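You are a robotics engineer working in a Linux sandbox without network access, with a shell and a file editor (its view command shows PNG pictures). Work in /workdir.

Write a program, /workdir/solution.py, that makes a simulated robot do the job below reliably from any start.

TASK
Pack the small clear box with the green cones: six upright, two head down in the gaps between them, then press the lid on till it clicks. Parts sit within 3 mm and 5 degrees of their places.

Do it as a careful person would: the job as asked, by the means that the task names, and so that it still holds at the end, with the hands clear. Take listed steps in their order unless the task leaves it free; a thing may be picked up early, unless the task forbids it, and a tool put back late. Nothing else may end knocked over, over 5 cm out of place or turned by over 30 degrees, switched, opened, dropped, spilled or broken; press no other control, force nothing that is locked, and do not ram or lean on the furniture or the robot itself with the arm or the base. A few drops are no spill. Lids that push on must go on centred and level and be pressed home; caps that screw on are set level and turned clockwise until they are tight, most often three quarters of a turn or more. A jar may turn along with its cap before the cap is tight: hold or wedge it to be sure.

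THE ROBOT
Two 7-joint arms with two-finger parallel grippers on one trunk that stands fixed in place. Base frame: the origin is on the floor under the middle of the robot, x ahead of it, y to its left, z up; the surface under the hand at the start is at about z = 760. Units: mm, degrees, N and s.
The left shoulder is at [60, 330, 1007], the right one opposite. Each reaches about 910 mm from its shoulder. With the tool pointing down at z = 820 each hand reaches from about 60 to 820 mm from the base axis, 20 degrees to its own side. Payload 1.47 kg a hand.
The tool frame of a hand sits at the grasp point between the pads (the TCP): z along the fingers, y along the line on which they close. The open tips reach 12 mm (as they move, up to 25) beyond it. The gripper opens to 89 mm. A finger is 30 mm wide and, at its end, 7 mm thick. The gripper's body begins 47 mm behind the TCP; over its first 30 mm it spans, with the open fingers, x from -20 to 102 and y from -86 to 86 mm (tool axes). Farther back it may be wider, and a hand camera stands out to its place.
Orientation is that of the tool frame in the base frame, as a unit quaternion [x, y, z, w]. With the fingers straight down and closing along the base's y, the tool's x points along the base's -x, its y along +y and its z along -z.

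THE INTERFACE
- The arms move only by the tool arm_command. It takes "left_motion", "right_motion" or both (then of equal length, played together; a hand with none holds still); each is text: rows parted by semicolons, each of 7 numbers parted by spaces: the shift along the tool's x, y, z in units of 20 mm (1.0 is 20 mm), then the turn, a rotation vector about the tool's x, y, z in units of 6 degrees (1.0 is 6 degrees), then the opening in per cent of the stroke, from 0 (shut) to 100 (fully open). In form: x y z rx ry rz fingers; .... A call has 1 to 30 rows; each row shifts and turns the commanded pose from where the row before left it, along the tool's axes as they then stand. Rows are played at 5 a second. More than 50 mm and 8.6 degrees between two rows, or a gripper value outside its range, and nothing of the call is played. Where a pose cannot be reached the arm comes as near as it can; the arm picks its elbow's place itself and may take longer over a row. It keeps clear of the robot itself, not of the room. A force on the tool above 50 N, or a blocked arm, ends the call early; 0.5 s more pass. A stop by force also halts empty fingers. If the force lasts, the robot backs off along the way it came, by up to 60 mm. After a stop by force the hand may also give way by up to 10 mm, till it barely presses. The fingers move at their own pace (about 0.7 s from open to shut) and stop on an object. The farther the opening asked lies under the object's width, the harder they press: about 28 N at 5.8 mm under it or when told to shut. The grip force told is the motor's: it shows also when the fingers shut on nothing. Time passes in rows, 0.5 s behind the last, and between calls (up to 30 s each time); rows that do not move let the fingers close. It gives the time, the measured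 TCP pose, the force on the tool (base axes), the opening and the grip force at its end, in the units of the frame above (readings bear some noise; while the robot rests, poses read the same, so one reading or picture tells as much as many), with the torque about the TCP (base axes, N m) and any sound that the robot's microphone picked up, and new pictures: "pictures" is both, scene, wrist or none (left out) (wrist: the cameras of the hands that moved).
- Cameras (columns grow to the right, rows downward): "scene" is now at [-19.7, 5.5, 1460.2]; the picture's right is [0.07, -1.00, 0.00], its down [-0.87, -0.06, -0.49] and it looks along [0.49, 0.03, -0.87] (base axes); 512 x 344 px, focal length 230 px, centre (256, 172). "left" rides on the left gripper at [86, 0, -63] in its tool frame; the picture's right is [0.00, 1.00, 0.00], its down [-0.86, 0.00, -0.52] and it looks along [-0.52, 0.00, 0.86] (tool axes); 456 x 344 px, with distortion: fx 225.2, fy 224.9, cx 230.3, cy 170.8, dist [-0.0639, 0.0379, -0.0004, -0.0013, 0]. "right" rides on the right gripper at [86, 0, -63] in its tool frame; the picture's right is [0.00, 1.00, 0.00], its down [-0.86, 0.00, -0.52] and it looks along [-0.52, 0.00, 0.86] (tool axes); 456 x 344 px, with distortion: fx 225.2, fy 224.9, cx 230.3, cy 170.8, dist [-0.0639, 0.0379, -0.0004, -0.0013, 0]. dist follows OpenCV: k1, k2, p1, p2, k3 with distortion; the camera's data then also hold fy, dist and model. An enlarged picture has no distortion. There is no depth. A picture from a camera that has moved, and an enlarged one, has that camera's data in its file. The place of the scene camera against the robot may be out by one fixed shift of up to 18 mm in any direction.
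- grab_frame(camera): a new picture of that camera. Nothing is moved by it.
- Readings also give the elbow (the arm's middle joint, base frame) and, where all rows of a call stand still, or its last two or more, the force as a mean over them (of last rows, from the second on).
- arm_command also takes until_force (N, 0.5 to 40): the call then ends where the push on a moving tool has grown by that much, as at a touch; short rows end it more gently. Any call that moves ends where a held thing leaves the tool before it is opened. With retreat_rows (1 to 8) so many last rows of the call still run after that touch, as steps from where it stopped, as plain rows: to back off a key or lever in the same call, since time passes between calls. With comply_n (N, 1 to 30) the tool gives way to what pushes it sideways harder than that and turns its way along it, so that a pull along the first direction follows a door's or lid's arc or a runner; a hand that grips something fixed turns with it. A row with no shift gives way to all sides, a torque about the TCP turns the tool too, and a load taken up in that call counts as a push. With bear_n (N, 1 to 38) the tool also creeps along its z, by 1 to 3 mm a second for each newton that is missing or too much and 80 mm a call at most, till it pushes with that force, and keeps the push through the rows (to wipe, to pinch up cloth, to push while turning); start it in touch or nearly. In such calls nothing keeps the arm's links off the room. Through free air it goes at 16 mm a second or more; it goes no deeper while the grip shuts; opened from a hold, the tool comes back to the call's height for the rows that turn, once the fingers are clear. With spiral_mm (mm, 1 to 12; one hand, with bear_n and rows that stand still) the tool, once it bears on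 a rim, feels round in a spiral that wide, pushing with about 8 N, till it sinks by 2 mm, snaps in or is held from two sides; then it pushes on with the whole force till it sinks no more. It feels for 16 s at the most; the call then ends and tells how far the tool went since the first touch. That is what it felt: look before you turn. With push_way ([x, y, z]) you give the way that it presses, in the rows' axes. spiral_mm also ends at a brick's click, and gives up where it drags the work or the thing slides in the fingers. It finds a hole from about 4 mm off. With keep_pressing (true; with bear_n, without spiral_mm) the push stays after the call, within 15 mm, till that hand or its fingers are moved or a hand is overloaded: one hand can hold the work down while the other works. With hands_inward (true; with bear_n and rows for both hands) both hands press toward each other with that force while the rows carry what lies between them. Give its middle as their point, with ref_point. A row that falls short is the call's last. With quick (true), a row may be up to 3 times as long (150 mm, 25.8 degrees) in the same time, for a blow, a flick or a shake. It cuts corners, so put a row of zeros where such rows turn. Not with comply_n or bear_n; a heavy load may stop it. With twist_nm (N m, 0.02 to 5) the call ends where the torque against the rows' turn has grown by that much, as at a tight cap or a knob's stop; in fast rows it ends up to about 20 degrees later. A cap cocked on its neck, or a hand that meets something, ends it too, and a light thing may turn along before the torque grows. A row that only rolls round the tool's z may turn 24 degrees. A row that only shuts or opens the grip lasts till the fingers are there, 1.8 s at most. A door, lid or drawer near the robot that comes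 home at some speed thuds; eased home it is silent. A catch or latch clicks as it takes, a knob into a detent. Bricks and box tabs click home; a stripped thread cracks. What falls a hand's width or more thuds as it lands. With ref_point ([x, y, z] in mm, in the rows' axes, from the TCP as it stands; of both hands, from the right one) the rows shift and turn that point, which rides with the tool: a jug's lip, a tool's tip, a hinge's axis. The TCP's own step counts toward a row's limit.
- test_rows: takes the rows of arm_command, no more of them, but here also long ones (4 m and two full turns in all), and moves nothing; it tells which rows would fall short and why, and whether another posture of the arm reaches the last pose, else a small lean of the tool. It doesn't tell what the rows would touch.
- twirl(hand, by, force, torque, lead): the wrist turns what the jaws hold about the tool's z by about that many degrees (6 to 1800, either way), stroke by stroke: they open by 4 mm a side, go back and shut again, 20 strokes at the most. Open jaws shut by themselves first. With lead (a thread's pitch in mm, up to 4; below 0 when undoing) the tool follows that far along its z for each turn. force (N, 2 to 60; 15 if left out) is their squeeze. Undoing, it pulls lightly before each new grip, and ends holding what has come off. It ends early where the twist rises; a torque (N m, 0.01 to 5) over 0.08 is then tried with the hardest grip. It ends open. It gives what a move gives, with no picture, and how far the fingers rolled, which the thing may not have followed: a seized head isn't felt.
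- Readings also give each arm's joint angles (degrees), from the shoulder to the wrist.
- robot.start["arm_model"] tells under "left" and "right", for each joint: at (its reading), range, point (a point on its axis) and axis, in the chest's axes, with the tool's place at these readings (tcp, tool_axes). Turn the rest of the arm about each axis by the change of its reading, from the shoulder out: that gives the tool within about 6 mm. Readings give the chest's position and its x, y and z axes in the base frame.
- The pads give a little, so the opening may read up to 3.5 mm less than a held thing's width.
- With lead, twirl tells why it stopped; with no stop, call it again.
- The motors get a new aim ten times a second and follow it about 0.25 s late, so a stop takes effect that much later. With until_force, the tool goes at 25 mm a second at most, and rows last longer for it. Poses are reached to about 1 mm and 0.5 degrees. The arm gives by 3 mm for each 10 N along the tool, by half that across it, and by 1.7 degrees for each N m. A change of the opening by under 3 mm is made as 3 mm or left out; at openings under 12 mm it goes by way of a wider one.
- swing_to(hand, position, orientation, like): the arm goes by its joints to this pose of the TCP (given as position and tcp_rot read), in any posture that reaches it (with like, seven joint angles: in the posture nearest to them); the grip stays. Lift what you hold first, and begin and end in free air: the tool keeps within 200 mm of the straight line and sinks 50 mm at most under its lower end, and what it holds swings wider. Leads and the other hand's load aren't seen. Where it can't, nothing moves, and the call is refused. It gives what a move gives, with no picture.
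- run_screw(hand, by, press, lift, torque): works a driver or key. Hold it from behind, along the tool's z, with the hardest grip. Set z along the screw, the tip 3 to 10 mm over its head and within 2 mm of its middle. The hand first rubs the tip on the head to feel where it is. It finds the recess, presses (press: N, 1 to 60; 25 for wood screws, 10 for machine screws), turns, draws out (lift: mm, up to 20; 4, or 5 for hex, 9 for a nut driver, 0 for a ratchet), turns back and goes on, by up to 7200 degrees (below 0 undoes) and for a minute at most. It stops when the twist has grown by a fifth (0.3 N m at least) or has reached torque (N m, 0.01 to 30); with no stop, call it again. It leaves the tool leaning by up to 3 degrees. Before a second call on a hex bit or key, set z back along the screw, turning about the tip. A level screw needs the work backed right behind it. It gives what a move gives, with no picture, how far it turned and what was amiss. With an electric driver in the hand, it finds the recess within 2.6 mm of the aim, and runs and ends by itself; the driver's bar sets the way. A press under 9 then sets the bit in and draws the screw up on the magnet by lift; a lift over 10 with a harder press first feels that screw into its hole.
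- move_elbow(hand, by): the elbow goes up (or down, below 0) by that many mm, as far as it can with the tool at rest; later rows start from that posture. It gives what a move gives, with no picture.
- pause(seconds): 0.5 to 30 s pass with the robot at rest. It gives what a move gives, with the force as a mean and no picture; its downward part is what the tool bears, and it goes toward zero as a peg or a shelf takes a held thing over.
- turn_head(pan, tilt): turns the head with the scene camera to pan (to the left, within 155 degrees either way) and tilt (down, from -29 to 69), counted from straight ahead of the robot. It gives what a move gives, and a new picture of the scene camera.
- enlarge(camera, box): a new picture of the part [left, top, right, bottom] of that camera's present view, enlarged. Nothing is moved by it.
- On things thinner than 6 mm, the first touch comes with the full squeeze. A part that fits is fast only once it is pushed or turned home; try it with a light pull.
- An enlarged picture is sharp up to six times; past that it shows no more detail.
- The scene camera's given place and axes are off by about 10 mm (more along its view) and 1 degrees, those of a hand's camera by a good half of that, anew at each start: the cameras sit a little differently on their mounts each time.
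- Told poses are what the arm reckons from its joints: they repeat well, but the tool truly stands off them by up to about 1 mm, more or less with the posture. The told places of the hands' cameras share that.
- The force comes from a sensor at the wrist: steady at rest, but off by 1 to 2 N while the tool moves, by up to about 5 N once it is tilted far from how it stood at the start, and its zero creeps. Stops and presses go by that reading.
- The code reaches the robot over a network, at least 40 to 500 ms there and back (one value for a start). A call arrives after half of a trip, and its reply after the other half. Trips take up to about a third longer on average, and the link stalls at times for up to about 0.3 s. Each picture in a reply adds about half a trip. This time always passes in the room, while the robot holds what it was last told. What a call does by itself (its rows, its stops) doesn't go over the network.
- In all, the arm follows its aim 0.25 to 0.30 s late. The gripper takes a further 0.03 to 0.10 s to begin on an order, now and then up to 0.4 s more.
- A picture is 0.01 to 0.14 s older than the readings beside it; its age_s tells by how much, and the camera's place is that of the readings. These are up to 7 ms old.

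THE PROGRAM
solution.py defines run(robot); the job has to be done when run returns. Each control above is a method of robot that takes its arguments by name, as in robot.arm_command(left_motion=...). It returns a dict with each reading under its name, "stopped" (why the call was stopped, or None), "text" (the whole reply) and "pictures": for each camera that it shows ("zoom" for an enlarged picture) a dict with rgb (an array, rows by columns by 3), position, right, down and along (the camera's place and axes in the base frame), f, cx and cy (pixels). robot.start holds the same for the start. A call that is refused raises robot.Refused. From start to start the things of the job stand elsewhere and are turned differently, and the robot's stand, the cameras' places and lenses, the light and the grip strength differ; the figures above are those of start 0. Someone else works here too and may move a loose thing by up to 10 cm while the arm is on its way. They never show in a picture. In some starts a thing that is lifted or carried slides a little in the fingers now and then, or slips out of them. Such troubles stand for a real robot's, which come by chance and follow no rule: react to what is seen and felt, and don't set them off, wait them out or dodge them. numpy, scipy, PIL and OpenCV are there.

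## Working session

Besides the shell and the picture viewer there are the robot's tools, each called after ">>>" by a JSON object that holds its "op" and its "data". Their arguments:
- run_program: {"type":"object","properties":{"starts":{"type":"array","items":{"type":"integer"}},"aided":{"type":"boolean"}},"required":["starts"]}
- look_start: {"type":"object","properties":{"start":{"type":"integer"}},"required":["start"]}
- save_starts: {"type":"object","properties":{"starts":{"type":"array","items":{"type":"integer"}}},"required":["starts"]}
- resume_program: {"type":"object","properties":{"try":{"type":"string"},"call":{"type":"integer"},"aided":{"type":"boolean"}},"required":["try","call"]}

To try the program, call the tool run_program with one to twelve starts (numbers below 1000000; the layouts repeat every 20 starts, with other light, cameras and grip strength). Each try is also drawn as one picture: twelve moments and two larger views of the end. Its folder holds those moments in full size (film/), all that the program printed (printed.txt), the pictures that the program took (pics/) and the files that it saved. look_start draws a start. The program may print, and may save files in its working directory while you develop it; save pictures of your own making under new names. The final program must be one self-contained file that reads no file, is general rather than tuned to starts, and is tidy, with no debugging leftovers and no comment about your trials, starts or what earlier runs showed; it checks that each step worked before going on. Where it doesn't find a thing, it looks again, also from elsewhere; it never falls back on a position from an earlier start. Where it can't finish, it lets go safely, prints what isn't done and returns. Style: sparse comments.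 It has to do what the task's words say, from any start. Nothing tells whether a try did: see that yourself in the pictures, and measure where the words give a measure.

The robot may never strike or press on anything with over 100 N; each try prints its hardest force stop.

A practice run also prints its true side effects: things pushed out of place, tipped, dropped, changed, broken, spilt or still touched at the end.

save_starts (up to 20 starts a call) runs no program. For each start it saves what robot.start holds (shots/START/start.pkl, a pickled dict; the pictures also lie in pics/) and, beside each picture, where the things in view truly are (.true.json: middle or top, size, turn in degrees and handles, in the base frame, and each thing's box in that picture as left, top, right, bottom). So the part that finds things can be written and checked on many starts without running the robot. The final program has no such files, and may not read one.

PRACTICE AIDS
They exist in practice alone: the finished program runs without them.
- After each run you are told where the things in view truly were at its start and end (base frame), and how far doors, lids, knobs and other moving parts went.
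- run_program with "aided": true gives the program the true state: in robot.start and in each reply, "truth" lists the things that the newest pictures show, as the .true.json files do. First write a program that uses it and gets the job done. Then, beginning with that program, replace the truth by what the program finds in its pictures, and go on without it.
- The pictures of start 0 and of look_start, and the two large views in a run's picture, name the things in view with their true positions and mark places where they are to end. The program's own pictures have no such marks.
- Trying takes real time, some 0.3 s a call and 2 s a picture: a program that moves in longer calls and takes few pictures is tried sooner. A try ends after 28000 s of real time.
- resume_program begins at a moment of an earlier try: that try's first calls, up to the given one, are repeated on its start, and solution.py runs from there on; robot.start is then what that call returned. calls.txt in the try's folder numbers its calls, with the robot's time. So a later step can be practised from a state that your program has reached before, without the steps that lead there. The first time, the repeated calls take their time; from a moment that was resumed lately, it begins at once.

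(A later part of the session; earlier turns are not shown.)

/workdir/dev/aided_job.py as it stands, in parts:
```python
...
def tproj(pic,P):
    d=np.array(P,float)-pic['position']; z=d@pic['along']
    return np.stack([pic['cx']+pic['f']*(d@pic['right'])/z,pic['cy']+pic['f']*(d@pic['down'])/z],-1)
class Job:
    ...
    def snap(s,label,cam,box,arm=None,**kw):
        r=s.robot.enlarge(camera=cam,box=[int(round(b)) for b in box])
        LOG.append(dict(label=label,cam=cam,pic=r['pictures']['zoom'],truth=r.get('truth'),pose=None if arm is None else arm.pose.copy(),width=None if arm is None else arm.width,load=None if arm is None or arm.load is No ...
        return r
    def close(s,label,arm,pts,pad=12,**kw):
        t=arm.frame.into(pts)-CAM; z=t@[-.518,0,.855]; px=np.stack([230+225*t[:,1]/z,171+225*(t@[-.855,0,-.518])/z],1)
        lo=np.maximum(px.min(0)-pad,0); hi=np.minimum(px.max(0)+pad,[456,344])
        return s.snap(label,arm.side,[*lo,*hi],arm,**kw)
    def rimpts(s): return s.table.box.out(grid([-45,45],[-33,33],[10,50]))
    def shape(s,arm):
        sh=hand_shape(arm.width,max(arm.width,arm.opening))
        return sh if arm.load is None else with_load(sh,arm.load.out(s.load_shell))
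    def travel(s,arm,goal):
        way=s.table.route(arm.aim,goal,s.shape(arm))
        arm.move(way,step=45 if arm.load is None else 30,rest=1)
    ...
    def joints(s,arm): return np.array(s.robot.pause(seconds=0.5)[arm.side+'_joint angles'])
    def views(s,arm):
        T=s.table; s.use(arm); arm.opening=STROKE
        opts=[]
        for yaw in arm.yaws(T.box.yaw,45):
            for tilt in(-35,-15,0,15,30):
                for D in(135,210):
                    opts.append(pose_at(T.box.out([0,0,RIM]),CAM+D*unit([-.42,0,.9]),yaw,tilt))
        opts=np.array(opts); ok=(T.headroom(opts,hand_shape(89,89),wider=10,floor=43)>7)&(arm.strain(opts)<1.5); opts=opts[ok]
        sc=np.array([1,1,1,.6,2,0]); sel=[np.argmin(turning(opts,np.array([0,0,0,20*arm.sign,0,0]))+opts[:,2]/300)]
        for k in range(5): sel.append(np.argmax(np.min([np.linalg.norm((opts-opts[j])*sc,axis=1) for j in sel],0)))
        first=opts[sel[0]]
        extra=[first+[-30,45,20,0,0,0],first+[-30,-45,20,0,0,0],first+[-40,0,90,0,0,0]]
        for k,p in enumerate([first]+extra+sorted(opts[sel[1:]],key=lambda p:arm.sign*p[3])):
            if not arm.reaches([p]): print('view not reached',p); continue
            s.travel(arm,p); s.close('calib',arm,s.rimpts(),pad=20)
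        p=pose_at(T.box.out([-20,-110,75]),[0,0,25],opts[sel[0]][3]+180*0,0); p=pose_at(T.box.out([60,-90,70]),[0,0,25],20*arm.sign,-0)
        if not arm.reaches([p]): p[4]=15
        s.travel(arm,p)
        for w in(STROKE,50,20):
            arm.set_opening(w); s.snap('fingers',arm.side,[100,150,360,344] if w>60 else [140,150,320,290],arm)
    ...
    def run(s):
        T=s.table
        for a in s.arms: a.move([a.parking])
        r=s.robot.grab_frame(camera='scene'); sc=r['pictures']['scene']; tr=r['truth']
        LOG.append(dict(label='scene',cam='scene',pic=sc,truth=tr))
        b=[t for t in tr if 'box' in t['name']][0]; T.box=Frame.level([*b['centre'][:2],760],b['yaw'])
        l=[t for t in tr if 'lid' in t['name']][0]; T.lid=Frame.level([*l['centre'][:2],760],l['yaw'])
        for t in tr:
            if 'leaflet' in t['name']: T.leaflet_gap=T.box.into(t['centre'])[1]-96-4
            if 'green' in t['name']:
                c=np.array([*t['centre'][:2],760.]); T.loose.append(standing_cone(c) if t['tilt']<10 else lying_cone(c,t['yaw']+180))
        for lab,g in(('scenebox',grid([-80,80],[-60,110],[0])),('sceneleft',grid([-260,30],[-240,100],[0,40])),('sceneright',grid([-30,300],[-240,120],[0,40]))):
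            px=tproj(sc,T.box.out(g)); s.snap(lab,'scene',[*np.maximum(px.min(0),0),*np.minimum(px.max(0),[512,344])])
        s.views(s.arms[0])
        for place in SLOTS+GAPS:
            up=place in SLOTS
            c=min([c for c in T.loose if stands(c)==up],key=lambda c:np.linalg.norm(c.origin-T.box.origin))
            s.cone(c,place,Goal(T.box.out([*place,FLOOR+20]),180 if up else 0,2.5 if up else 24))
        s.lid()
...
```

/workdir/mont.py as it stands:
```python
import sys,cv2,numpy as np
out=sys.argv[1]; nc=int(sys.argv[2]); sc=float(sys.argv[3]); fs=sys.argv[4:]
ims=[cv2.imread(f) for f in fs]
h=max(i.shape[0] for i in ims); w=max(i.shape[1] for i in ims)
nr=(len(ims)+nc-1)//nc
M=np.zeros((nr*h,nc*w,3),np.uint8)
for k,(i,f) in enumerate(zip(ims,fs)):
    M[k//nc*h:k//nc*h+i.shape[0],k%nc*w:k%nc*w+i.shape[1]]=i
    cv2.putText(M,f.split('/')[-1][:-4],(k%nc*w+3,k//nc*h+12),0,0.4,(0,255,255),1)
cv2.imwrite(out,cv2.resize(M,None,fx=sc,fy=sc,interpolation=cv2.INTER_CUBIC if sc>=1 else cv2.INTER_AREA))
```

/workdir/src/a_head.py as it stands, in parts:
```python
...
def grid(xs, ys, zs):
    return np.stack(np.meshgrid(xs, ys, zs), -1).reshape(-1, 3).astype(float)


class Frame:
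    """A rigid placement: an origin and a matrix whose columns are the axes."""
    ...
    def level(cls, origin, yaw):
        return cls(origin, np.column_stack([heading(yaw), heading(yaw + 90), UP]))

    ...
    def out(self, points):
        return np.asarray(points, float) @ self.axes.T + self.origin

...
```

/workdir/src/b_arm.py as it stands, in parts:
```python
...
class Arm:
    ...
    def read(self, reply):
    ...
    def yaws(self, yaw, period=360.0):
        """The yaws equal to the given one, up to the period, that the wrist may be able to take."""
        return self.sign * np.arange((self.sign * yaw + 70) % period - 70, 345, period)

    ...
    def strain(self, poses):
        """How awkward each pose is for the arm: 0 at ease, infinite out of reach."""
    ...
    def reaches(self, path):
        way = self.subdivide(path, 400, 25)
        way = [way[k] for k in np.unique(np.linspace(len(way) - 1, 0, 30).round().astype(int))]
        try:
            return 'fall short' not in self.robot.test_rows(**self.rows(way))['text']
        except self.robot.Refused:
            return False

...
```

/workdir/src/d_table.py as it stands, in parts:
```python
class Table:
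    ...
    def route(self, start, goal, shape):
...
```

View /workdir/pics/m.png

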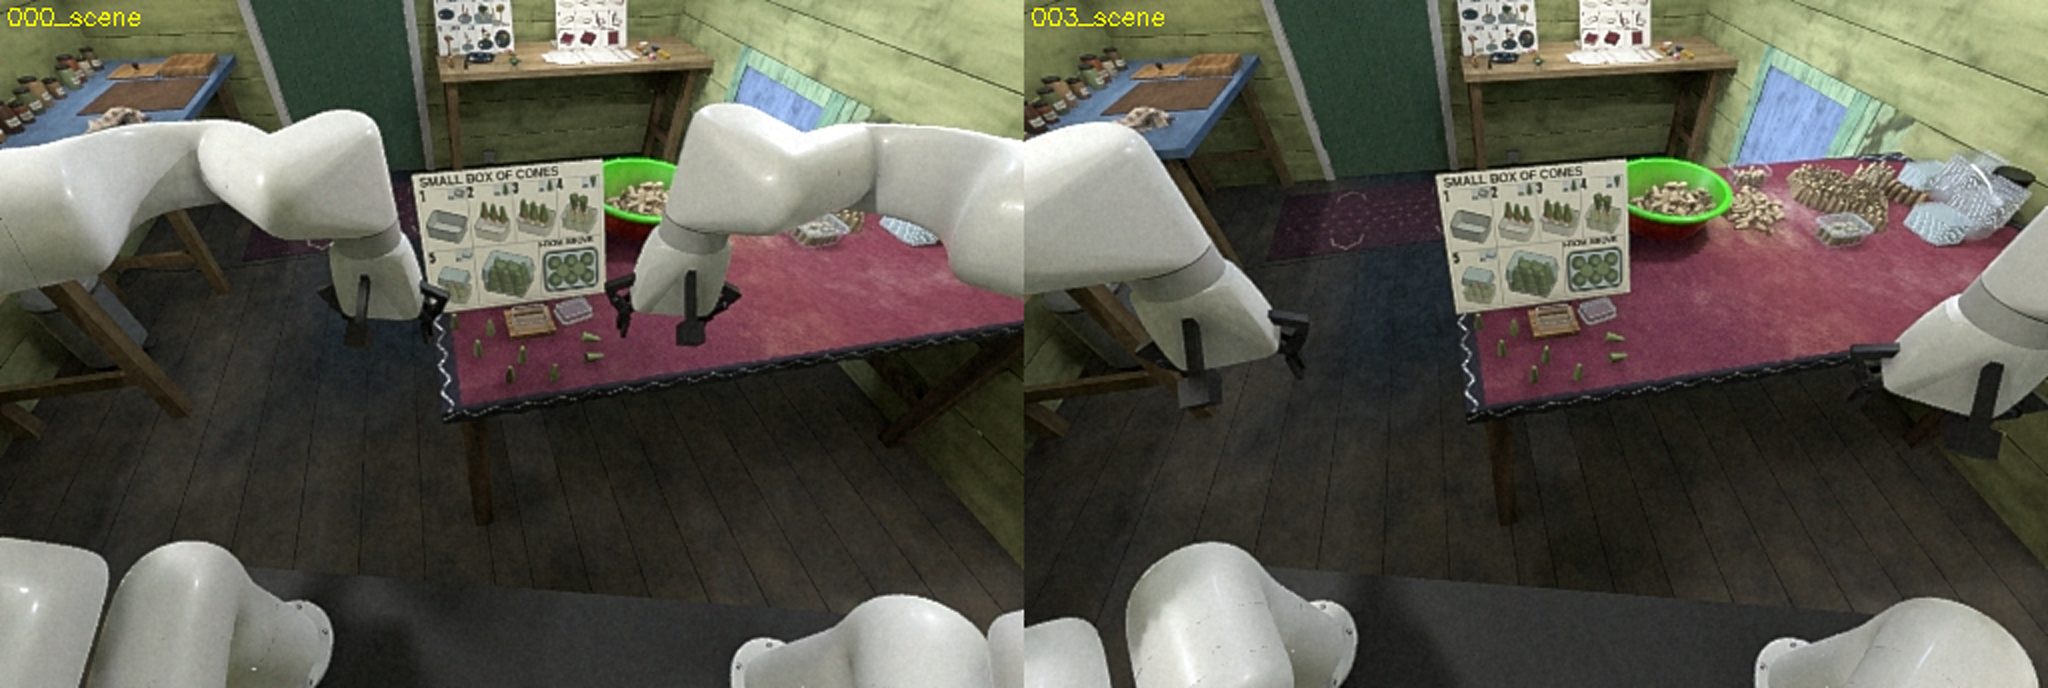

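```bash
cd /workdir && python - <<'E'
import re
s=open('dev/aided_job.py').read()
s=s.replace("tr=r['truth']\n","tr=list(r['truth'])\n        for nm in('box','lid','leaflet'):\n            if not [t for t in tr if nm in t['name']]: tr+=[t for t in s.robot.start['truth'] if nm in t['name']]\n        print([t['name'] for t in tr])\n")
open('dev/aided_job.py','w').write(s)
E
python - <<'E'
import json,glob
for k in range(20):
    names={}
    for f in glob.glob(f'/workdir/shots/{k}/pics/*.true.json'):
        for t in json.load(open(f))['things']:
            names.setdefault(t['name'],set()).add(tuple(t['centre']))
    print(k,{n:len(v) for n,v in names.items()})
E
cat src/a_head.py src/b_arm.py src/d_table.py dev/aided_job.py > solution.py
```

```text
0 {'green incense cone': 8, 'raised clear lid': 1, 'packing leaflet': 1, 'small clear box': 1}
1 {'green incense cone': 8, 'raised clear lid': 1, 'small clear box': 1, 'packing leaflet': 1}
2 {'green incense cone': 8, 'raised clear lid': 1, 'packing leaflet': 1, 'small clear box': 1}
3 {'green incense cone': 6, 'raised clear lid': 1, 'packing leaflet': 1, 'small clear box': 1, 'short incense cone': 2}
4 {'green incense cone': 8, 'raised clear lid': 1, 'small clear box': 1, 'packing leaflet': 1}
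5 {'green incense cone': 8, 'raised clear lid': 1, 'small clear box': 1, 'packing leaflet': 1}
6 {'green incense cone': 8, 'raised clear lid': 1, 'small clear box': 1, 'packing leaflet': 1}
7 {'green incense cone': 8, 'raised clear lid': 1, 'packing leaflet': 1, 'small clear box': 1, 'short incense cone': 5}
8 {'green incense cone': 8, 'raised clear lid': 1, 'small clear box': 1}
9 {'green incense cone': 8, 'raised clear lid': 1, 'packing leaflet': 1, 'small clear box': 1, 'short incense cone': 5}
10 {'green incense cone': 8, 'raised clear lid': 1, 'small clear box': 1}
11 {'green incense cone': 8, 'raised clear lid': 1, 'small clear box': 1}
12 {'green incense cone': 8, 'raised clear lid': 1, 'small clear box': 1}
13 {'green incense cone': 8, 'raised clear lid': 1, 'packing leaflet': 1, 'small clear box': 1, 'short incense cone': 5}
14 {'green incense cone': 8, 'raised clear lid': 1, 'small clear box': 1, 'packing leaflet': 1}
15 {'green incense cone': 8, 'raised clear lid': 1, 'packing leaflet': 1, 'small clear box': 1}
16 {'green incense cone': 8, 'raised clear lid': 1, 'packing leaflet': 1, 'small clear box': 1, 'short incense cone': 3}
17 {'green incense cone': 8, 'raised clear lid': 1, 'small clear box': 1, 'packing leaflet': 1, 'short incense cone': 5}
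18 {'green incense cone': 8, 'raised clear lid': 1, 'small clear box': 1, 'packing leaflet': 1}
19 {'green incense cone': 8, 'raised clear lid': 1, 'small clear box': 1, 'packing leaflet': 1}
```

>>> {"op": "run_program", "data": {"starts": [12,3], "aided": true}}

```text
start 12: the program ran to its end; ended at 59 s after 37 calls; force stops 0; side effects: none; picture: runs/010_start12/film.png
truly, at the start (base frame, mm): green incense cone middle [550.0, -32.0, 780.0], turned 124.0 degrees; green incense cone middle [538.0, 56.0, 780.0], turned 116.0 degrees; green incense cone middle [592.0, 35.0, 780.0], turned 169.0 degrees; green incense cone middle [603.0, 129.0, 780.0], turned -111.0 degrees; green incense cone middle [665.0, 110.0, 780.0], turned -117.0 degrees; green incense cone middle [678.0, 191.0, 780.0], turned -47.0 degrees; green incense cone middle [606.0, -118.0, 767.0], turned 113.0 degrees; green incense cone middle [660.0, -114.0, 767.0], turned 93.0 degrees; raised clear lid middle [744.0, -77.0, 770.0], turned -62.0 degrees; small clear box middle [696.0, 24.0, 783.0], turned -75.0 degrees
truly, at the end (base frame, mm): green incense cone middle [550.0, -32.0, 780.0], turned 124.0 degrees; green incense cone middle [538.0, 56.0, 780.0], turned 116.0 degrees; green incense cone middle [592.0, 35.0, 780.0], turned 169.0 degrees; green incense cone middle [603.0, 129.0, 780.0], turned -111.0 degrees; green incense cone middle [665.0, 110.0, 780.0], turned -117.0 degrees; green incense cone middle [678.0, 191.0, 780.0], turned -47.0 degrees; green incense cone middle [606.0, -118.0, 767.0], turned 113.0 degrees; green incense cone middle [660.0, -114.0, 767.0], turned 93.0 degrees; raised clear lid middle [744.0, -77.0, 770.0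], turned -62.0 degrees; small clear box middle [696.0, 24.0, 783.0], turned -75.0 degrees; packing leaflet middle [860.0, 70.0, 893.0], turned -75.0 degrees
['green incense cone', 'green incense cone', 'green incense cone', 'green incense cone', 'green incense cone', 'green incense cone', 'green incense cone', 'green incense cone', 'raised clear lid', 'small clear box']
TROUBLE the left arm did not get through: out of reach

start 3: the program crashed; ended at 148 s after 110 calls; force stops 0; side effects: none; picture: runs/010_start3/film.png
truly, at the start (base frame, mm): green incense cone middle [244.0, 132.0, 780.0], turned 123.0 degrees; green incense cone middle [251.0, 207.0, 780.0], turned 133.0 degrees; green incense cone middle [430.0, 144.0, 780.0], turned -102.0 degrees; green incense cone middle [369.0, 206.0, 780.0], turned -99.0 degrees; green incense cone middle [297.0, -86.0, 767.0], turned 103.0 degrees; green incense cone middle [351.0, -91.0, 767.0], turned 83.0 degrees; raised clear lid middle [429.0, -130.0, 770.0], turned -59.0 degrees; packing leaflet middle [573.0, 51.0, 893.0], turned -85.0 degrees; small clear box middle [410.0, 38.0, 783.0], turned -85.0 degrees; short incense cone middle [791.0, -309.0, 824.0], turned 127.0 degrees; short incense cone middle [785.0, -311.0, 807.0], turned 63.0 degrees
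truly, at the end (base frame, mm): green incense cone middle [424.0, 16.0, 790.0], turned 123.0 degrees; green incense cone middle [396.0, 60.0, 790.0], turned 132.0 degrees; green incense cone middle [419.0, 63.0, 790.0], turned -117.0 degrees; green incense cone middle [421.0, 40.0, 790.0], turned -114.0 degrees; green incense cone middle [297.0, -86.0, 767.0], turned 103.0 degrees; green incense cone middle [351.0, -91.0, 767.0], turned 83.0 degrees; raised clear lid middle [429.0, -130.0, 770.0], turned -59.0 degrees; small clear box middle [410.0, 38.0, 783.0], turned -85.0 degrees; packing leaflet middle [573.0, 51.0, 893.0], turned -85.0 degrees
['green incense cone', 'green incense cone', 'green incense cone', 'green incense cone', 'green incense cone', 'green incense cone', 'raised clear lid', 'small clear box', 'packing leaflet']
plan left [430.  144.  815.6  20.    0.    0. ] [419.3  61.6 825.1   5.    0.    0. ] cost 0.1 2.5s
  pick touch False [ 0.   0.   0.3  0.2 -0.   0. ] [   1.8    4.9   24.7  139.7   -3.5   35.9 -130.5]
  width 10.5 27.8
  put touch True [ 0.5  0.2  0.2  0.  -0.3  0. ] fall 0.0 [   3.    10.4   33.8  131.9   -8.8   39.9 -131.8]
   [([-23.1, 11.1, 30.0], 0)]
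plan left [369.  206.  815.6  20.    0.    0. ] [421.3  39.  825.1   5.    0.    0. ] cost 0.2 2.9s
  pick touch False [ 0.1 -0.1 -0.  -0.1 -0.1 -0.3] [  -2.8  -10.7   25.7  156.     8.8   33.8 -144.9]
  width 10.5 27.5
  put touch True [ 0.4 -0.1  0.3  0.2 -0.2  0.2] fall 0.0 [   4.5   13.9   34.8  128.   -11.9   41.4 -127.3]
   [([-24.1, 11.1, 30.0], 0), ([-0.0, 11.0, 30.0], 0)]
plan left [244.  132.  815.6   5.    0.    0. ] [423.3  16.4 825.1   5.    0.    0. ] cost 0.5 3.9s
  pick touch False [ 0.6  0.  -0.1  0.  -0.2  0.1] [  16.5  -26.9   35.9  166.7   25.3   38.5 -146.1]
  width 10.5 28.0
  put touch False [ 0.7  0.5  0.3 -0.1  0.1 -0.1] fall 0.0 [   6.4   16.7   35.   124.8  -14.3   42.1 -124.2]
   [([23.1, 12.0, 30.0], 0), ([-24.1, 11.1, 30.0], 0), ([-1.0, 11.1, 30.0], 0)]
plan left [251.  207.  815.6   5.    0.    0. ] [396.7  59.6 825.1   5.    0.    0. ] cost 1.0 4.1s
  pick touch False [ 0.3  0.   1.  -0.1 -0.  -0.1] [  12.4  -38.3   27.5  174.8   25.    42.9 -159.3]
  width 10.5 27.9
  put touch False [ 0.1  0.8  0.1 -0.1  0.  -0.1] fall 0.0 [   1.3    7.3   37.3  135.7   -7.1   38.5 -131.2]
   [([23.1, 12.0, 30.0], 0), ([-23.1, -12.0, 30.0], 0), ([-24.1, 11.1, 30.0], 0), ([-1.0, 11.1, 30.0], 0)]
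Traceback (most recent call last):
  File "solution.py", line 652, in run
    try: j.run()
         ~~~~~^^
  File "solution.py", line 647, in run
    c=min([c for c in T.loose if stands(c)==up],key=lambda c:np.linalg.norm(c.origin-T.box.origin))
ValueError: min() iterable argument is empty
```

```bash
cd /workdir && cat runs/010_start12/calls.txt | cut -c1-220 | tail -12; python mont.py pics/m.png 2 2 runs/010_start3/pics/000_scene.png runs/010_start3/pics/003_scene.png; ls runs/010_start3/pics | head -20
```

```text
26 39.3 s test_rows
27 42.0 s arm_command
28 42.6 s enlarge
29 43.4 s test_rows
30 47.6 s arm_command
31 48.1 s enlarge
32 48.8 s test_rows
33 51.8 s arm_command
34 52.3 s enlarge
35 53.0 s test_rows
36 57.8 s arm_command
37 58.3 s enlarge
000_left.json
000_left.png
000_right.json
000_right.png
000_scene.json
000_scene.png
003_scene.json
003_scene.png
004_zoom.json
004_zoom.png
005_zoom.json
005_zoom.png
006_zoom.json
006_zoom.png
010_zoom.json
010_zoom.png
013_zoom.json
013_zoom.png
016_zoom.json
016_zoom.png
```

View /workdir/pics/m.png

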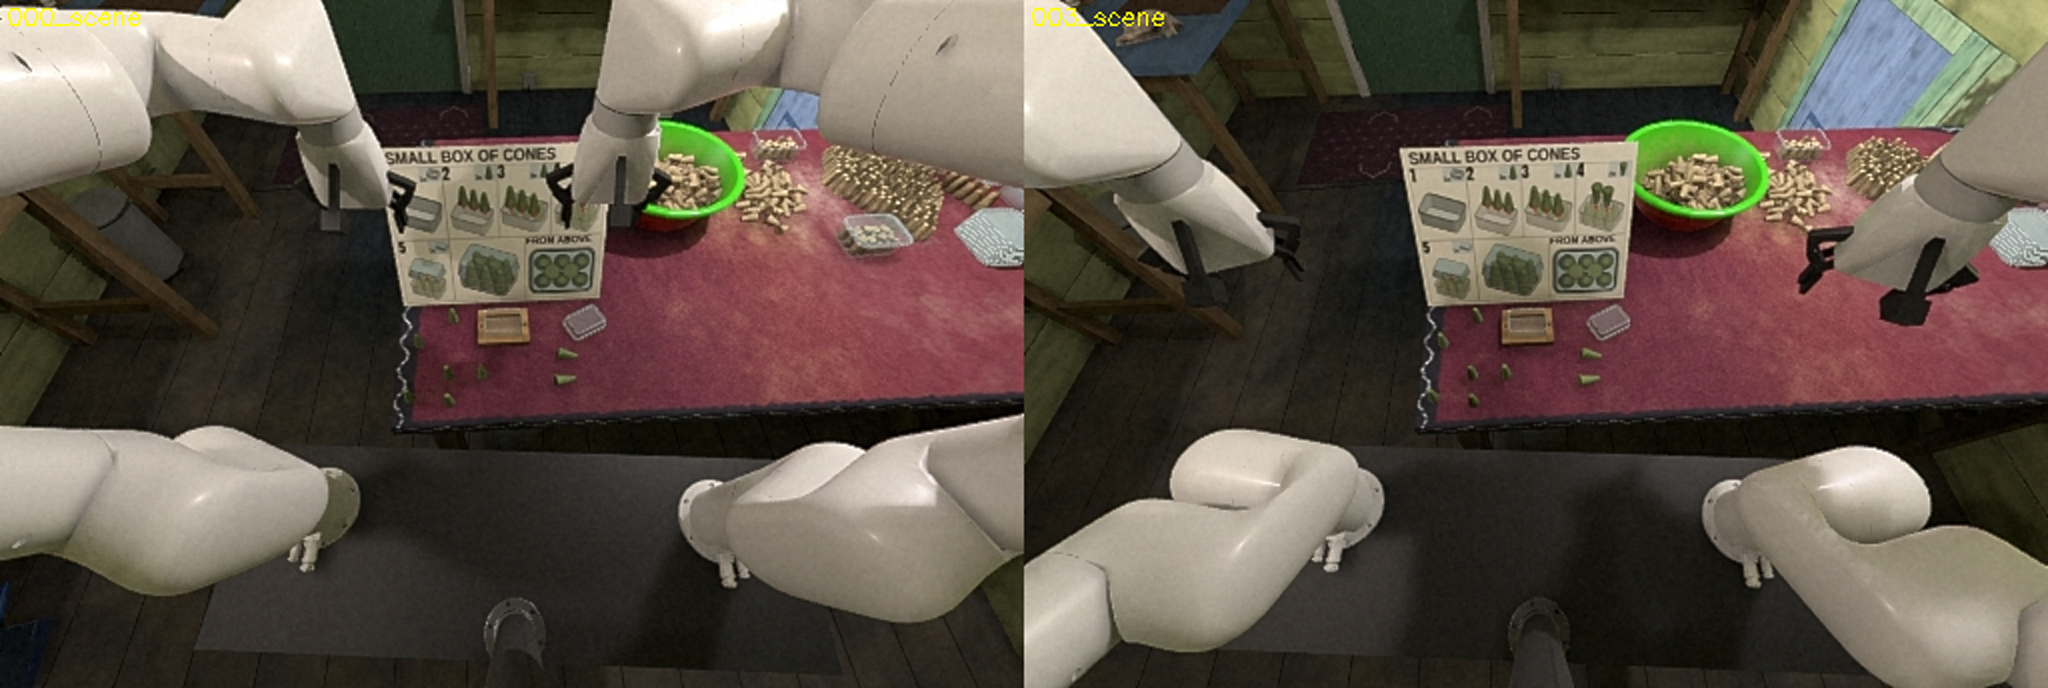

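View /workdir/runs/010_start12/film.png

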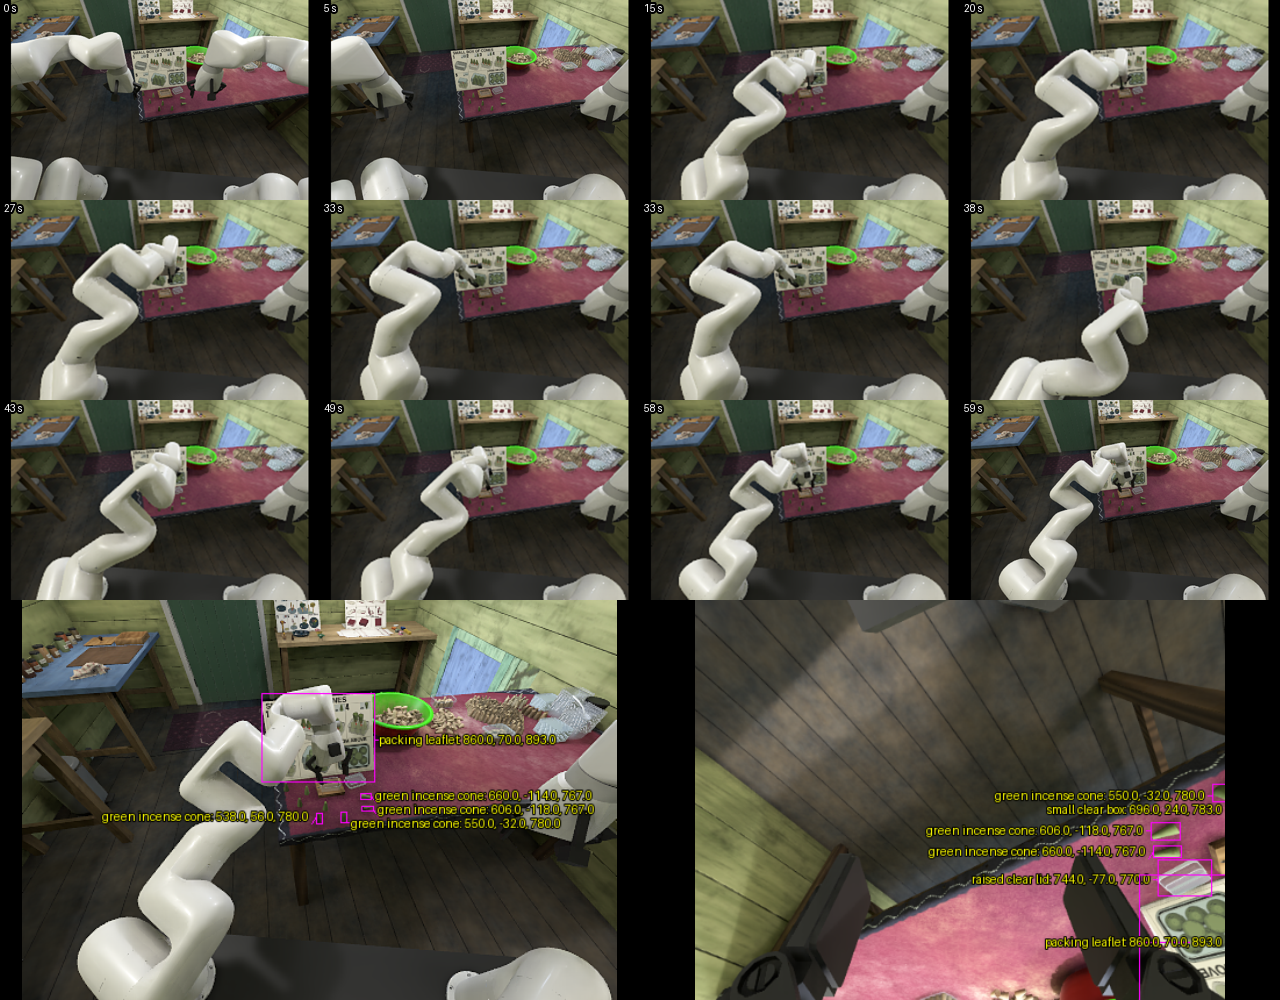

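```bash
cd /workdir && python - <<'E'
s=open('dev/aided_job.py').read()
s=s.replace("""        r=s.robot.grab_frame(camera='scene'); sc=r['pictures']['scene']; tr=list(r['truth'])
""","""        r=s.robot.grab_frame(camera='scene'); sc=r['pictures']['scene']; tr=list(r['truth'])
        b=[t for t in tr+s.robot.start['truth'] if 'box' in t['name']][0]; T.box=Frame.level([*b['centre'][:2],760],b['yaw'])
        for lab,g in(('scenebox',grid([-80,80],[-60,110],[0])),('sceneleft',grid([-260,30],[-240,100],[0,40])),('sceneright',grid([-30,300],[-240,120],[0,40]))):
            px=tproj(sc,T.box.out(g)); q=s.snap(lab,'scene',[*np.maximum(px.min(0),0),*np.minimum(px.max(0),[512,344])])
            tr+=[t for t in q['truth'] if t['centre'] not in [u['centre'] for u in tr]]
        tr+=[t for t in s.robot.start['truth'] if t['centre'] not in [u['centre'] for u in tr]]
""")
s=s.replace("""        for lab,g in(('scenebox',grid([-80,80],[-60,110],[0])),('sceneleft',grid([-260,30],[-240,100],[0,40])),('sceneright',grid([-30,300],[-240,120],[0,40]))):
            px=tproj(sc,T.box.out(g)); s.snap(lab,'scene',[*np.maximum(px.min(0),0),*np.minimum(px.max(0),[512,344])])
        s.views""","        s.views")
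s=s.replace("print([t['name'] for t in tr])","print(len([t for t in tr if 'green' in t['name']]))")
s=s.replace("if not arm.reaches([p]): print('view not reached',p); continue","if not arm.reaches(T.route(arm.aim,p,s.shape(arm))): print('view not reached',p); continue")
s=s.replace("s.travel(arm,p); s.close('calib',arm,s.rimpts(),pad=20)","s.travel(arm,p); s.close('calib',arm,s.rimpts(),pad=20); print('view',p,arm.strain(p),s.joints(arm))")
s=s.replace("for yaw in arm.yaws(T.box.yaw,45):\n            for tilt in(-35","for yaw in [y for y in arm.yaws(T.box.yaw,45) if -25<y*arm.sign<215]:\n            for tilt in(-35")
open('dev/aided_job.py','w').write(s)
E
cat src/a_head.py src/b_arm.py src/d_table.py dev/aided_job.py > solution.py
```

```text
(no output)
```

>>> {"op": "run_program", "data": {"starts": [12,3,14], "aided": true}}

```text
start 12: the program ran to its end; ended at 400 s after 226 calls; force stops 0; side effects: none; picture: runs/011_start12/film.png
truly, at the start (base frame, mm): green incense cone middle [550.0, -32.0, 780.0], turned 124.0 degrees; green incense cone middle [538.0, 56.0, 780.0], turned 116.0 degrees; green incense cone middle [592.0, 35.0, 780.0], turned 169.0 degrees; green incense cone middle [603.0, 129.0, 780.0], turned -111.0 degrees; green incense cone middle [665.0, 110.0, 780.0], turned -117.0 degrees; green incense cone middle [678.0, 191.0, 780.0], turned -47.0 degrees; green incense cone middle [606.0, -118.0, 767.0], turned 113.0 degrees; green incense cone middle [660.0, -114.0, 767.0], turned 93.0 degrees; raised clear lid middle [744.0, -77.0, 770.0], turned -62.0 degrees; small clear box middle [696.0, 24.0, 783.0], turned -75.0 degrees
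truly, at the end (base frame, mm): green incense cone middle [679.0, 44.0, 790.0], turned 127.0 degrees; green incense cone middle [684.0, 23.0, 790.0], turned 116.0 degrees; green incense cone middle [596.0, -59.0, 780.0], turned 163.0 degrees; green incense cone middle [712.0, 7.0, 790.0], turned -123.0 degrees; green incense cone middle [701.0, 50.0, 790.0], turned -118.0 degrees; green incense cone middle [690.0, 3.0, 790.0], turned 15.0 degrees; green incense cone middle [699.0, 19.0, 790.0], turned 45.0 degrees; green incense cone middle [692.0, 38.0, 790.0], turned 45.0 degrees; raised clear lid middle [695.0, 24.0, 803.0], turned -76.0 degrees; small clear box middle [695.0, 24.0, 783.0], turned -76.0 degrees; packing leaflet middle [860.0, 70.0, 893.0], turned -75.0 degrees
0.    0. ] cost 1.2 4.0s
  pick touch False [-0.2 -0.8  0.   0.2  0.   0.2] [  33.1   51.8  -36.5   72.6   37.5   73.2 -142.7]
  width 9.6 27.8
  put touch False [ 0.  -0.3  0.2 -0.2 -0.2 -0.1] fall 0.0 [ 46.5  60.7 -40.9  59.3  47.   67.4 -68.7]
   [([-23.5, -10.3, 30.0], 0), ([0.1, -11.4, 30.0], 0), ([22.8, 11.5, 30.0], 0), ([-22.6, 12.3, 30.0], 0), ([22.9, -11.3, 30.0], 0)]
plan left [658.5 -86.3 790.5  93.  -40.    0. ] [679.8  21.7 834.9  45.   40.9   0. ] cost 5.8 3.0s
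  pick touch False [ 0.2  0.1  0.3  0.2  0.1 -0.1] [  41.7   55.8  -22.6   74.1   73.1   52.7 -103.1]
  width 20.8 27.9
  put touch False [ 0.4  0.7 -0.  -0.  -0.2  0.1] fall 14.3 [  71.8   66.5  -57.6   74.5   12.9   51.9 -101.6]
   [([-23.5, -10.3, 30.0], 0), ([0.1, -11.4, 30.0], 0), ([22.8, 11.5, 30.0], 0), ([-22.6, 12.3, 30.0], 0), ([22.9, -11.3, 30.0], 0), ([-12.4, 0.2, 30.0], 180)]
plan left [593.9 -89.5 788.7 113.  -55.    0. ] [687.3   1.4 834.   45.   25.9   0. ] cost 5.7 4.7s
  pick touch False [-0.6 -0.4 -0.5  0.  -0.1  0.3] [  53.3   43.1  -23.5  102.5  117.8   40.  -128.9]
  width 20.8 27.7
  put touch False [-0.8 -0.3  0.   0.1 -0.   0. ] fall 14.5 [  61.    63.8  -49.6   62.6   20.3   61.  -108.8]
   [([-23.5, -10.3, 30.0], 0), ([0.1, -11.4, 30.0], 0), ([22.8, 11.5, 30.0], 0), ([-22.6, 12.3, 30.0], 0), ([22.9, -11.3, 30.0], 0), ([9.7, 1.5, 30.0], 180), ([-12.4, 0.2, 30.0], 180)]
   not reached left [741.9 -73.  792.7 118.  -28.    0. ] [694.8  28.4 827.2 105.  -28.    0. ]
   not reached left [740.4 -70.2 792.8 118.  -36.    0. ] [694.   31.5 827.3 105.  -36.    0. ]
lid right [ 745.8  -76.   786.4 -152.   -12.     0. ] [ 698.    24.5  820.9 -165.   -12.     0. ] cost 4.7 76.0
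  touch False
  w 70.0 2.3 [ 38.7  61.7 -33.2  63.   38.5  52.8 -25.4]
  put True [0.1 0.3 2.  0.2 0.1 0.1] 75.2 16.0 [ 50.8  59.7 -37.8  62.6  34.7  55.9  -0.2]
[([696.0, 25.0, 805.0], -75.0, 0), ([696.0, 25.0, 783.0], -75.0, 0)]
press [ 705.2   26.5  843.  -165.   -12.     0. ]
  touch True [-0.1  0.6 -1.2  0.1 -0.1  0.1]
    [ 0.1  0.  -0.2  0.   0.   0. ] [0.  0.2 3.3]  21.9
    [ 0.1 -0.1 -0.5 -0.  -0.  -0.1] [-1.1  0.4  6.6]  22.1
    [ 0.2  0.3 -0.7  0.   0.   0. ] [-2.8 -1.2  9.1]  21.4
    [ 0.   0.3 -0.8  0.1 -0.3 -0.1] [-1.3 -0.1 10.9]  22.2
    [-0.1  0.3 -1.   0.1 -0.3 -0.1] [-2.6 -0.8 14.6]  22.1
    [-0.1  0.4 -1.1  0.1 -0.3 -0.1] [-3.7 -1.4 16.9]  22.2
    [-0.1 -0.2 -2.1  0.1 -0.3 -0.2] [-5.  -1.5 18.5] snap 21.8
[([695.0, 24.0, 803.0], -76.0, 0), ([695.0, 24.0, 783.0], -76.0, 0)]

start 3: the program ran to its end; ended at 294 s after 218 calls; force stops 0; side effects: none; picture: runs/011_start3/film.png
truly, at the start (base frame, mm): green incense cone middle [244.0, 132.0, 780.0], turned 123.0 degrees; green incense cone middle [251.0, 207.0, 780.0], turned 133.0 degrees; green incense cone middle [430.0, 144.0, 780.0], turned -102.0 degrees; green incense cone middle [369.0, 206.0, 780.0], turned -99.0 degrees; green incense cone middle [297.0, -86.0, 767.0], turned 103.0 degrees; green incense cone middle [351.0, -91.0, 767.0], turned 83.0 degrees; raised clear lid middle [429.0, -130.0, 770.0], turned -59.0 degrees; packing leaflet middle [573.0, 51.0, 893.0], turned -85.0 degrees; small clear box middle [410.0, 38.0, 783.0], turned -85.0 degrees; short incense cone middle [791.0, -309.0, 824.0], turned 127.0 degrees; short incense cone middle [785.0, -311.0, 807.0], turned 63.0 degrees
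truly, at the end (base frame, mm): green incense cone middle [399.0, 36.0, 790.0], turned 124.0 degrees; green incense cone middle [400.0, 13.0, 790.0], turned 133.0 degrees; green incense cone middle [422.0, 41.0, 790.0], turned 137.0 degrees; green incense cone middle [424.0, 15.0, 790.0], turned -142.0 degrees; green incense cone middle [420.0, 63.0, 790.0], turned -116.0 degrees; green incense cone middle [396.0, 59.0, 790.0], turned -115.0 degrees; green incense cone middle [414.0, 28.0, 790.0], turned 98.0 degrees; green incense cone middle [410.0, 50.0, 790.0], turned 96.0 degrees; raised clear lid middle [410.0, 38.0, 803.0], turned -85.0 degrees; small clear box middle [410.0, 38.0, 783.0], turned -85.0 degrees; packing leaflet middle [573.0, 51.0, 893.0], turned -85.0 degrees
1   13.9   51.4  131.7  -16.7   40.6 -121.7]
   [([2.0, -11.2, 30.0], 0), ([-0.9, 12.1, 30.0], 0), ([24.1, 11.9, 30.0], 0), ([-23.0, 12.1, 30.0], 0), ([-23.1, -12.0, 30.0], 0)]
plan left [251.  207.  815.6   5.    0.    0. ] [400.7  14.4 825.1   5.    0.    0. ] cost 1.0 5.6s
  pick touch False [ 0.   0.   0.4  0.  -0.1 -0.1] [   5.   -40.8   37.   174.1   33.5   45.6 -165.2]
  width 10.5 28.0
  put touch False [ 0.3 -0.3  0.   0.   0.2 -0. ] fall 0.0 [  -9.8   18.8   53.6  127.9  -22.6   42.9 -115.7]
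   [([1.0, -11.1, 30.0], 0), ([23.0, -12.1, 30.0], 0), ([-0.9, 12.1, 30.0], 0), ([24.1, 11.9, 30.0], 0), ([-23.0, 12.1, 30.0], 0), ([-23.1, -12.0, 30.0], 0)]
plan left [354.4 -63.5 790.5  83.  -40.    0. ] [410.6  30.6 838.8  95.   40.9   0. ] cost 5.6 2.8s
  pick touch False [-0.6 -0.7 -0.2 -0.  -0.2  0.1] [-19.3  38.   67.1 141.2  38.3   0.  -99.7]
  width 20.8 28.0
  put touch False [ 0.7  0.8  0.   0.2 -0.  -0.1] fall 19.0 [ 26.9  38.4  31.4  92.6 -35.3  94.6 -15.4]
   [([1.0, -11.1, 30.0], 0), ([23.0, -12.1, 30.0], 0), ([-0.9, 12.1, 30.0], 0), ([24.1, 11.9, 30.0], 0), ([-24.0, 12.1, 30.0], 0), ([-23.1, -12.0, 30.0], 0), ([-14.0, 0.2, 30.0], 180)]
plan left [291.  -60.1 791.1 103.  -35.    0. ] [412.7   7.3 838.3  95.   45.9   0. ] cost 5.8 5.3s
  pick touch False [-1.  -0.5  0.  -0.3  0.2 -0.3] [  30.8   14.1   31.9  136.5  131.3    3.  -148.1]
  width 20.8 27.8
  put touch False [ 0.   0.   0.3 -0.3 -0.   0.1] fall 18.7 [ 31.2  47.1  32.9  80.7 -38.9 104.5 -14.2]
   [([1.0, -11.1, 30.0], 0), ([23.0, -12.1, 30.0], 0), ([-1.9, 12.2, 30.0], 0), ([24.1, 11.9, 30.0], 0), ([-24.0, 12.1, 30.0], 0), ([-23.1, -12.0, 30.0], 0), ([9.2, 2.2, 30.0], 180), ([-14.0, 0.2, 30.0], 180)]
lid left [ 429.  -130.   788.3  121.     0.     0. ] [410.   38.  822.8  95.    0.    0. ] cost 0.2 53.0
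  touch False
  w 47.7 4.8 [ 21.1  41.8  36.4  97.  -30.4  51.3  11.1]
  put True [ 0.2  0.2 -0.5 -0.1  0.1 -0.2] 52.4 17.1 [ -9.2  15.6  49.4 130.1 -18.2  41.  -32. ]
[([410.0, 37.0, 805.0], -85.0, 0), ([410.0, 38.0, 783.0], -85.0, 0)]
press [410.   38.  840.4  95.    0.    0. ]
  touch True [ 0.2 -0.4 -1.2 -0.1 -0.1 -0.1]
    [ 0.2 -0.1 -0.3 -0.   0.   0. ] [-1.   0.9  4. ]  21.9
    [ 0.1 -0.1 -0.3 -0.2 -0.  -0.2] [-1.4  1.3  9.8]  21.8
    [ 0.3 -0.2 -0.6 -0.2  0.1 -0.2] [-3.1  2.8 14.7]  22.4
    [ 0.5 -0.3 -0.8 -0.2  0.1 -0.2] [-4.9  4.5 19.8]  21.9
    [ 0.4  0.  -2.3 -0.2  0.1 -0.3] [-5.2  5.4 22.3] snap 22.2
[([410.0, 38.0, 803.0], -85.0, 0), ([410.0, 38.0, 783.0], -85.0, 0)]

start 14: the program ran to its end; ended at 61 s after 45 calls; force stops 0; side effects: none; picture: runs/011_start14/film.png
truly, at the start (base frame, mm): green incense cone middle [458.0, 47.0, 780.0], turned 142.0 degrees; green incense cone middle [533.0, -16.0, 780.0], turned 128.0 degrees; green incense cone middle [525.0, 75.0, 780.0], turned -174.0 degrees; green incense cone middle [515.0, 142.0, 780.0], turned -128.0 degrees; green incense cone middle [572.0, 89.0, 780.0], turned -106.0 degrees; green incense cone middle [553.0, 168.0, 780.0], turned -14.0 degrees; green incense cone middle [629.0, -131.0, 767.0], turned 133.0 degrees; green incense cone middle [678.0, -108.0, 767.0], turned 113.0 degrees; raised clear lid middle [746.0, -58.0, 770.0], turned -48.0 degrees; small clear box middle [663.0, 34.0, 783.0], turned -55.0 degrees; packing leaflet middle [796.0, 128.0, 893.0], turned -55.0 degrees
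truly, at the end (base frame, mm): green incense cone middle [458.0, 47.0, 780.0], turned 142.0 degrees; green incense cone middle [533.0, -16.0, 780.0], turned 128.0 degrees; green incense cone middle [525.0, 75.0, 780.0], turned -174.0 degrees; green incense cone middle [515.0, 142.0, 780.0], turned -128.0 degrees; green incense cone middle [572.0, 89.0, 780.0], turned -106.0 degrees; green incense cone middle [553.0, 168.0, 780.0], turned -14.0 degrees; green incense cone middle [629.0, -131.0, 767.0], turned 133.0 degrees; green incense cone middle [678.0, -108.0, 767.0], turned 113.0 degrees; raised clear lid middle [746.0, -58.0, 770.0], turned -48.0 degrees; small clear box middle [663.0, 34.0, 783.0], turned -55.0 degrees; packing leaflet middle [796.0, 128.0, 893.0], turned -55.0 degrees
8
view [658.4  34.8 863.8 -10.   30.    0. ] [0.3] [ 164.6  -42.9 -128.2  100.6  -72.4   38.5 -115.3]
view [628.4  79.8 883.8 -10.   30.    0. ] [0.] [ 152.8  -34.4 -122.5  112.1  -69.9   34.3 -116.6]
view [628.4 -10.2 883.8 -10.   30.    0. ] [1.] [ 166.5  -42.5 -122.8  100.7  -73.2   44.  -110.9]
view [618.4  34.8 953.8 -10.   30.    0. ] [0.] [ 152.4  -32.8 -112.6  106.8  -62.4   44.4 -120. ]
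view [597.9  45.5 906.8 -10.   30.    0. ] [0.] [ 151.1  -32.6 -114.9  114.   -68.9   38.8 -113.1]
view [670.5  76.6 847.8  80.  -15.    0. ] [0.9] [ 164.1  -57.  -125.4   75.1  -32.3   63.9  -64.9]
view [645.7  58.8 921.7 125.  -15.    0. ] [0.2] [ 163.6  -37.7 -129.4   90.9  -26.6   52.1  -16.3]
view [593.4  46.3 903.9 170.  -35.    0. ] [0.] [ 168.3  -20.  -138.3  118.8  -65.4   23.4   70.4]
view [606.2  44.  830.  170.  -35.    0. ] [0.2] [ 164.1  -36.2 -132.5  114.1  -90.    29.7   86.4]
TROUBLE the left arm did not get through: out of reach
```

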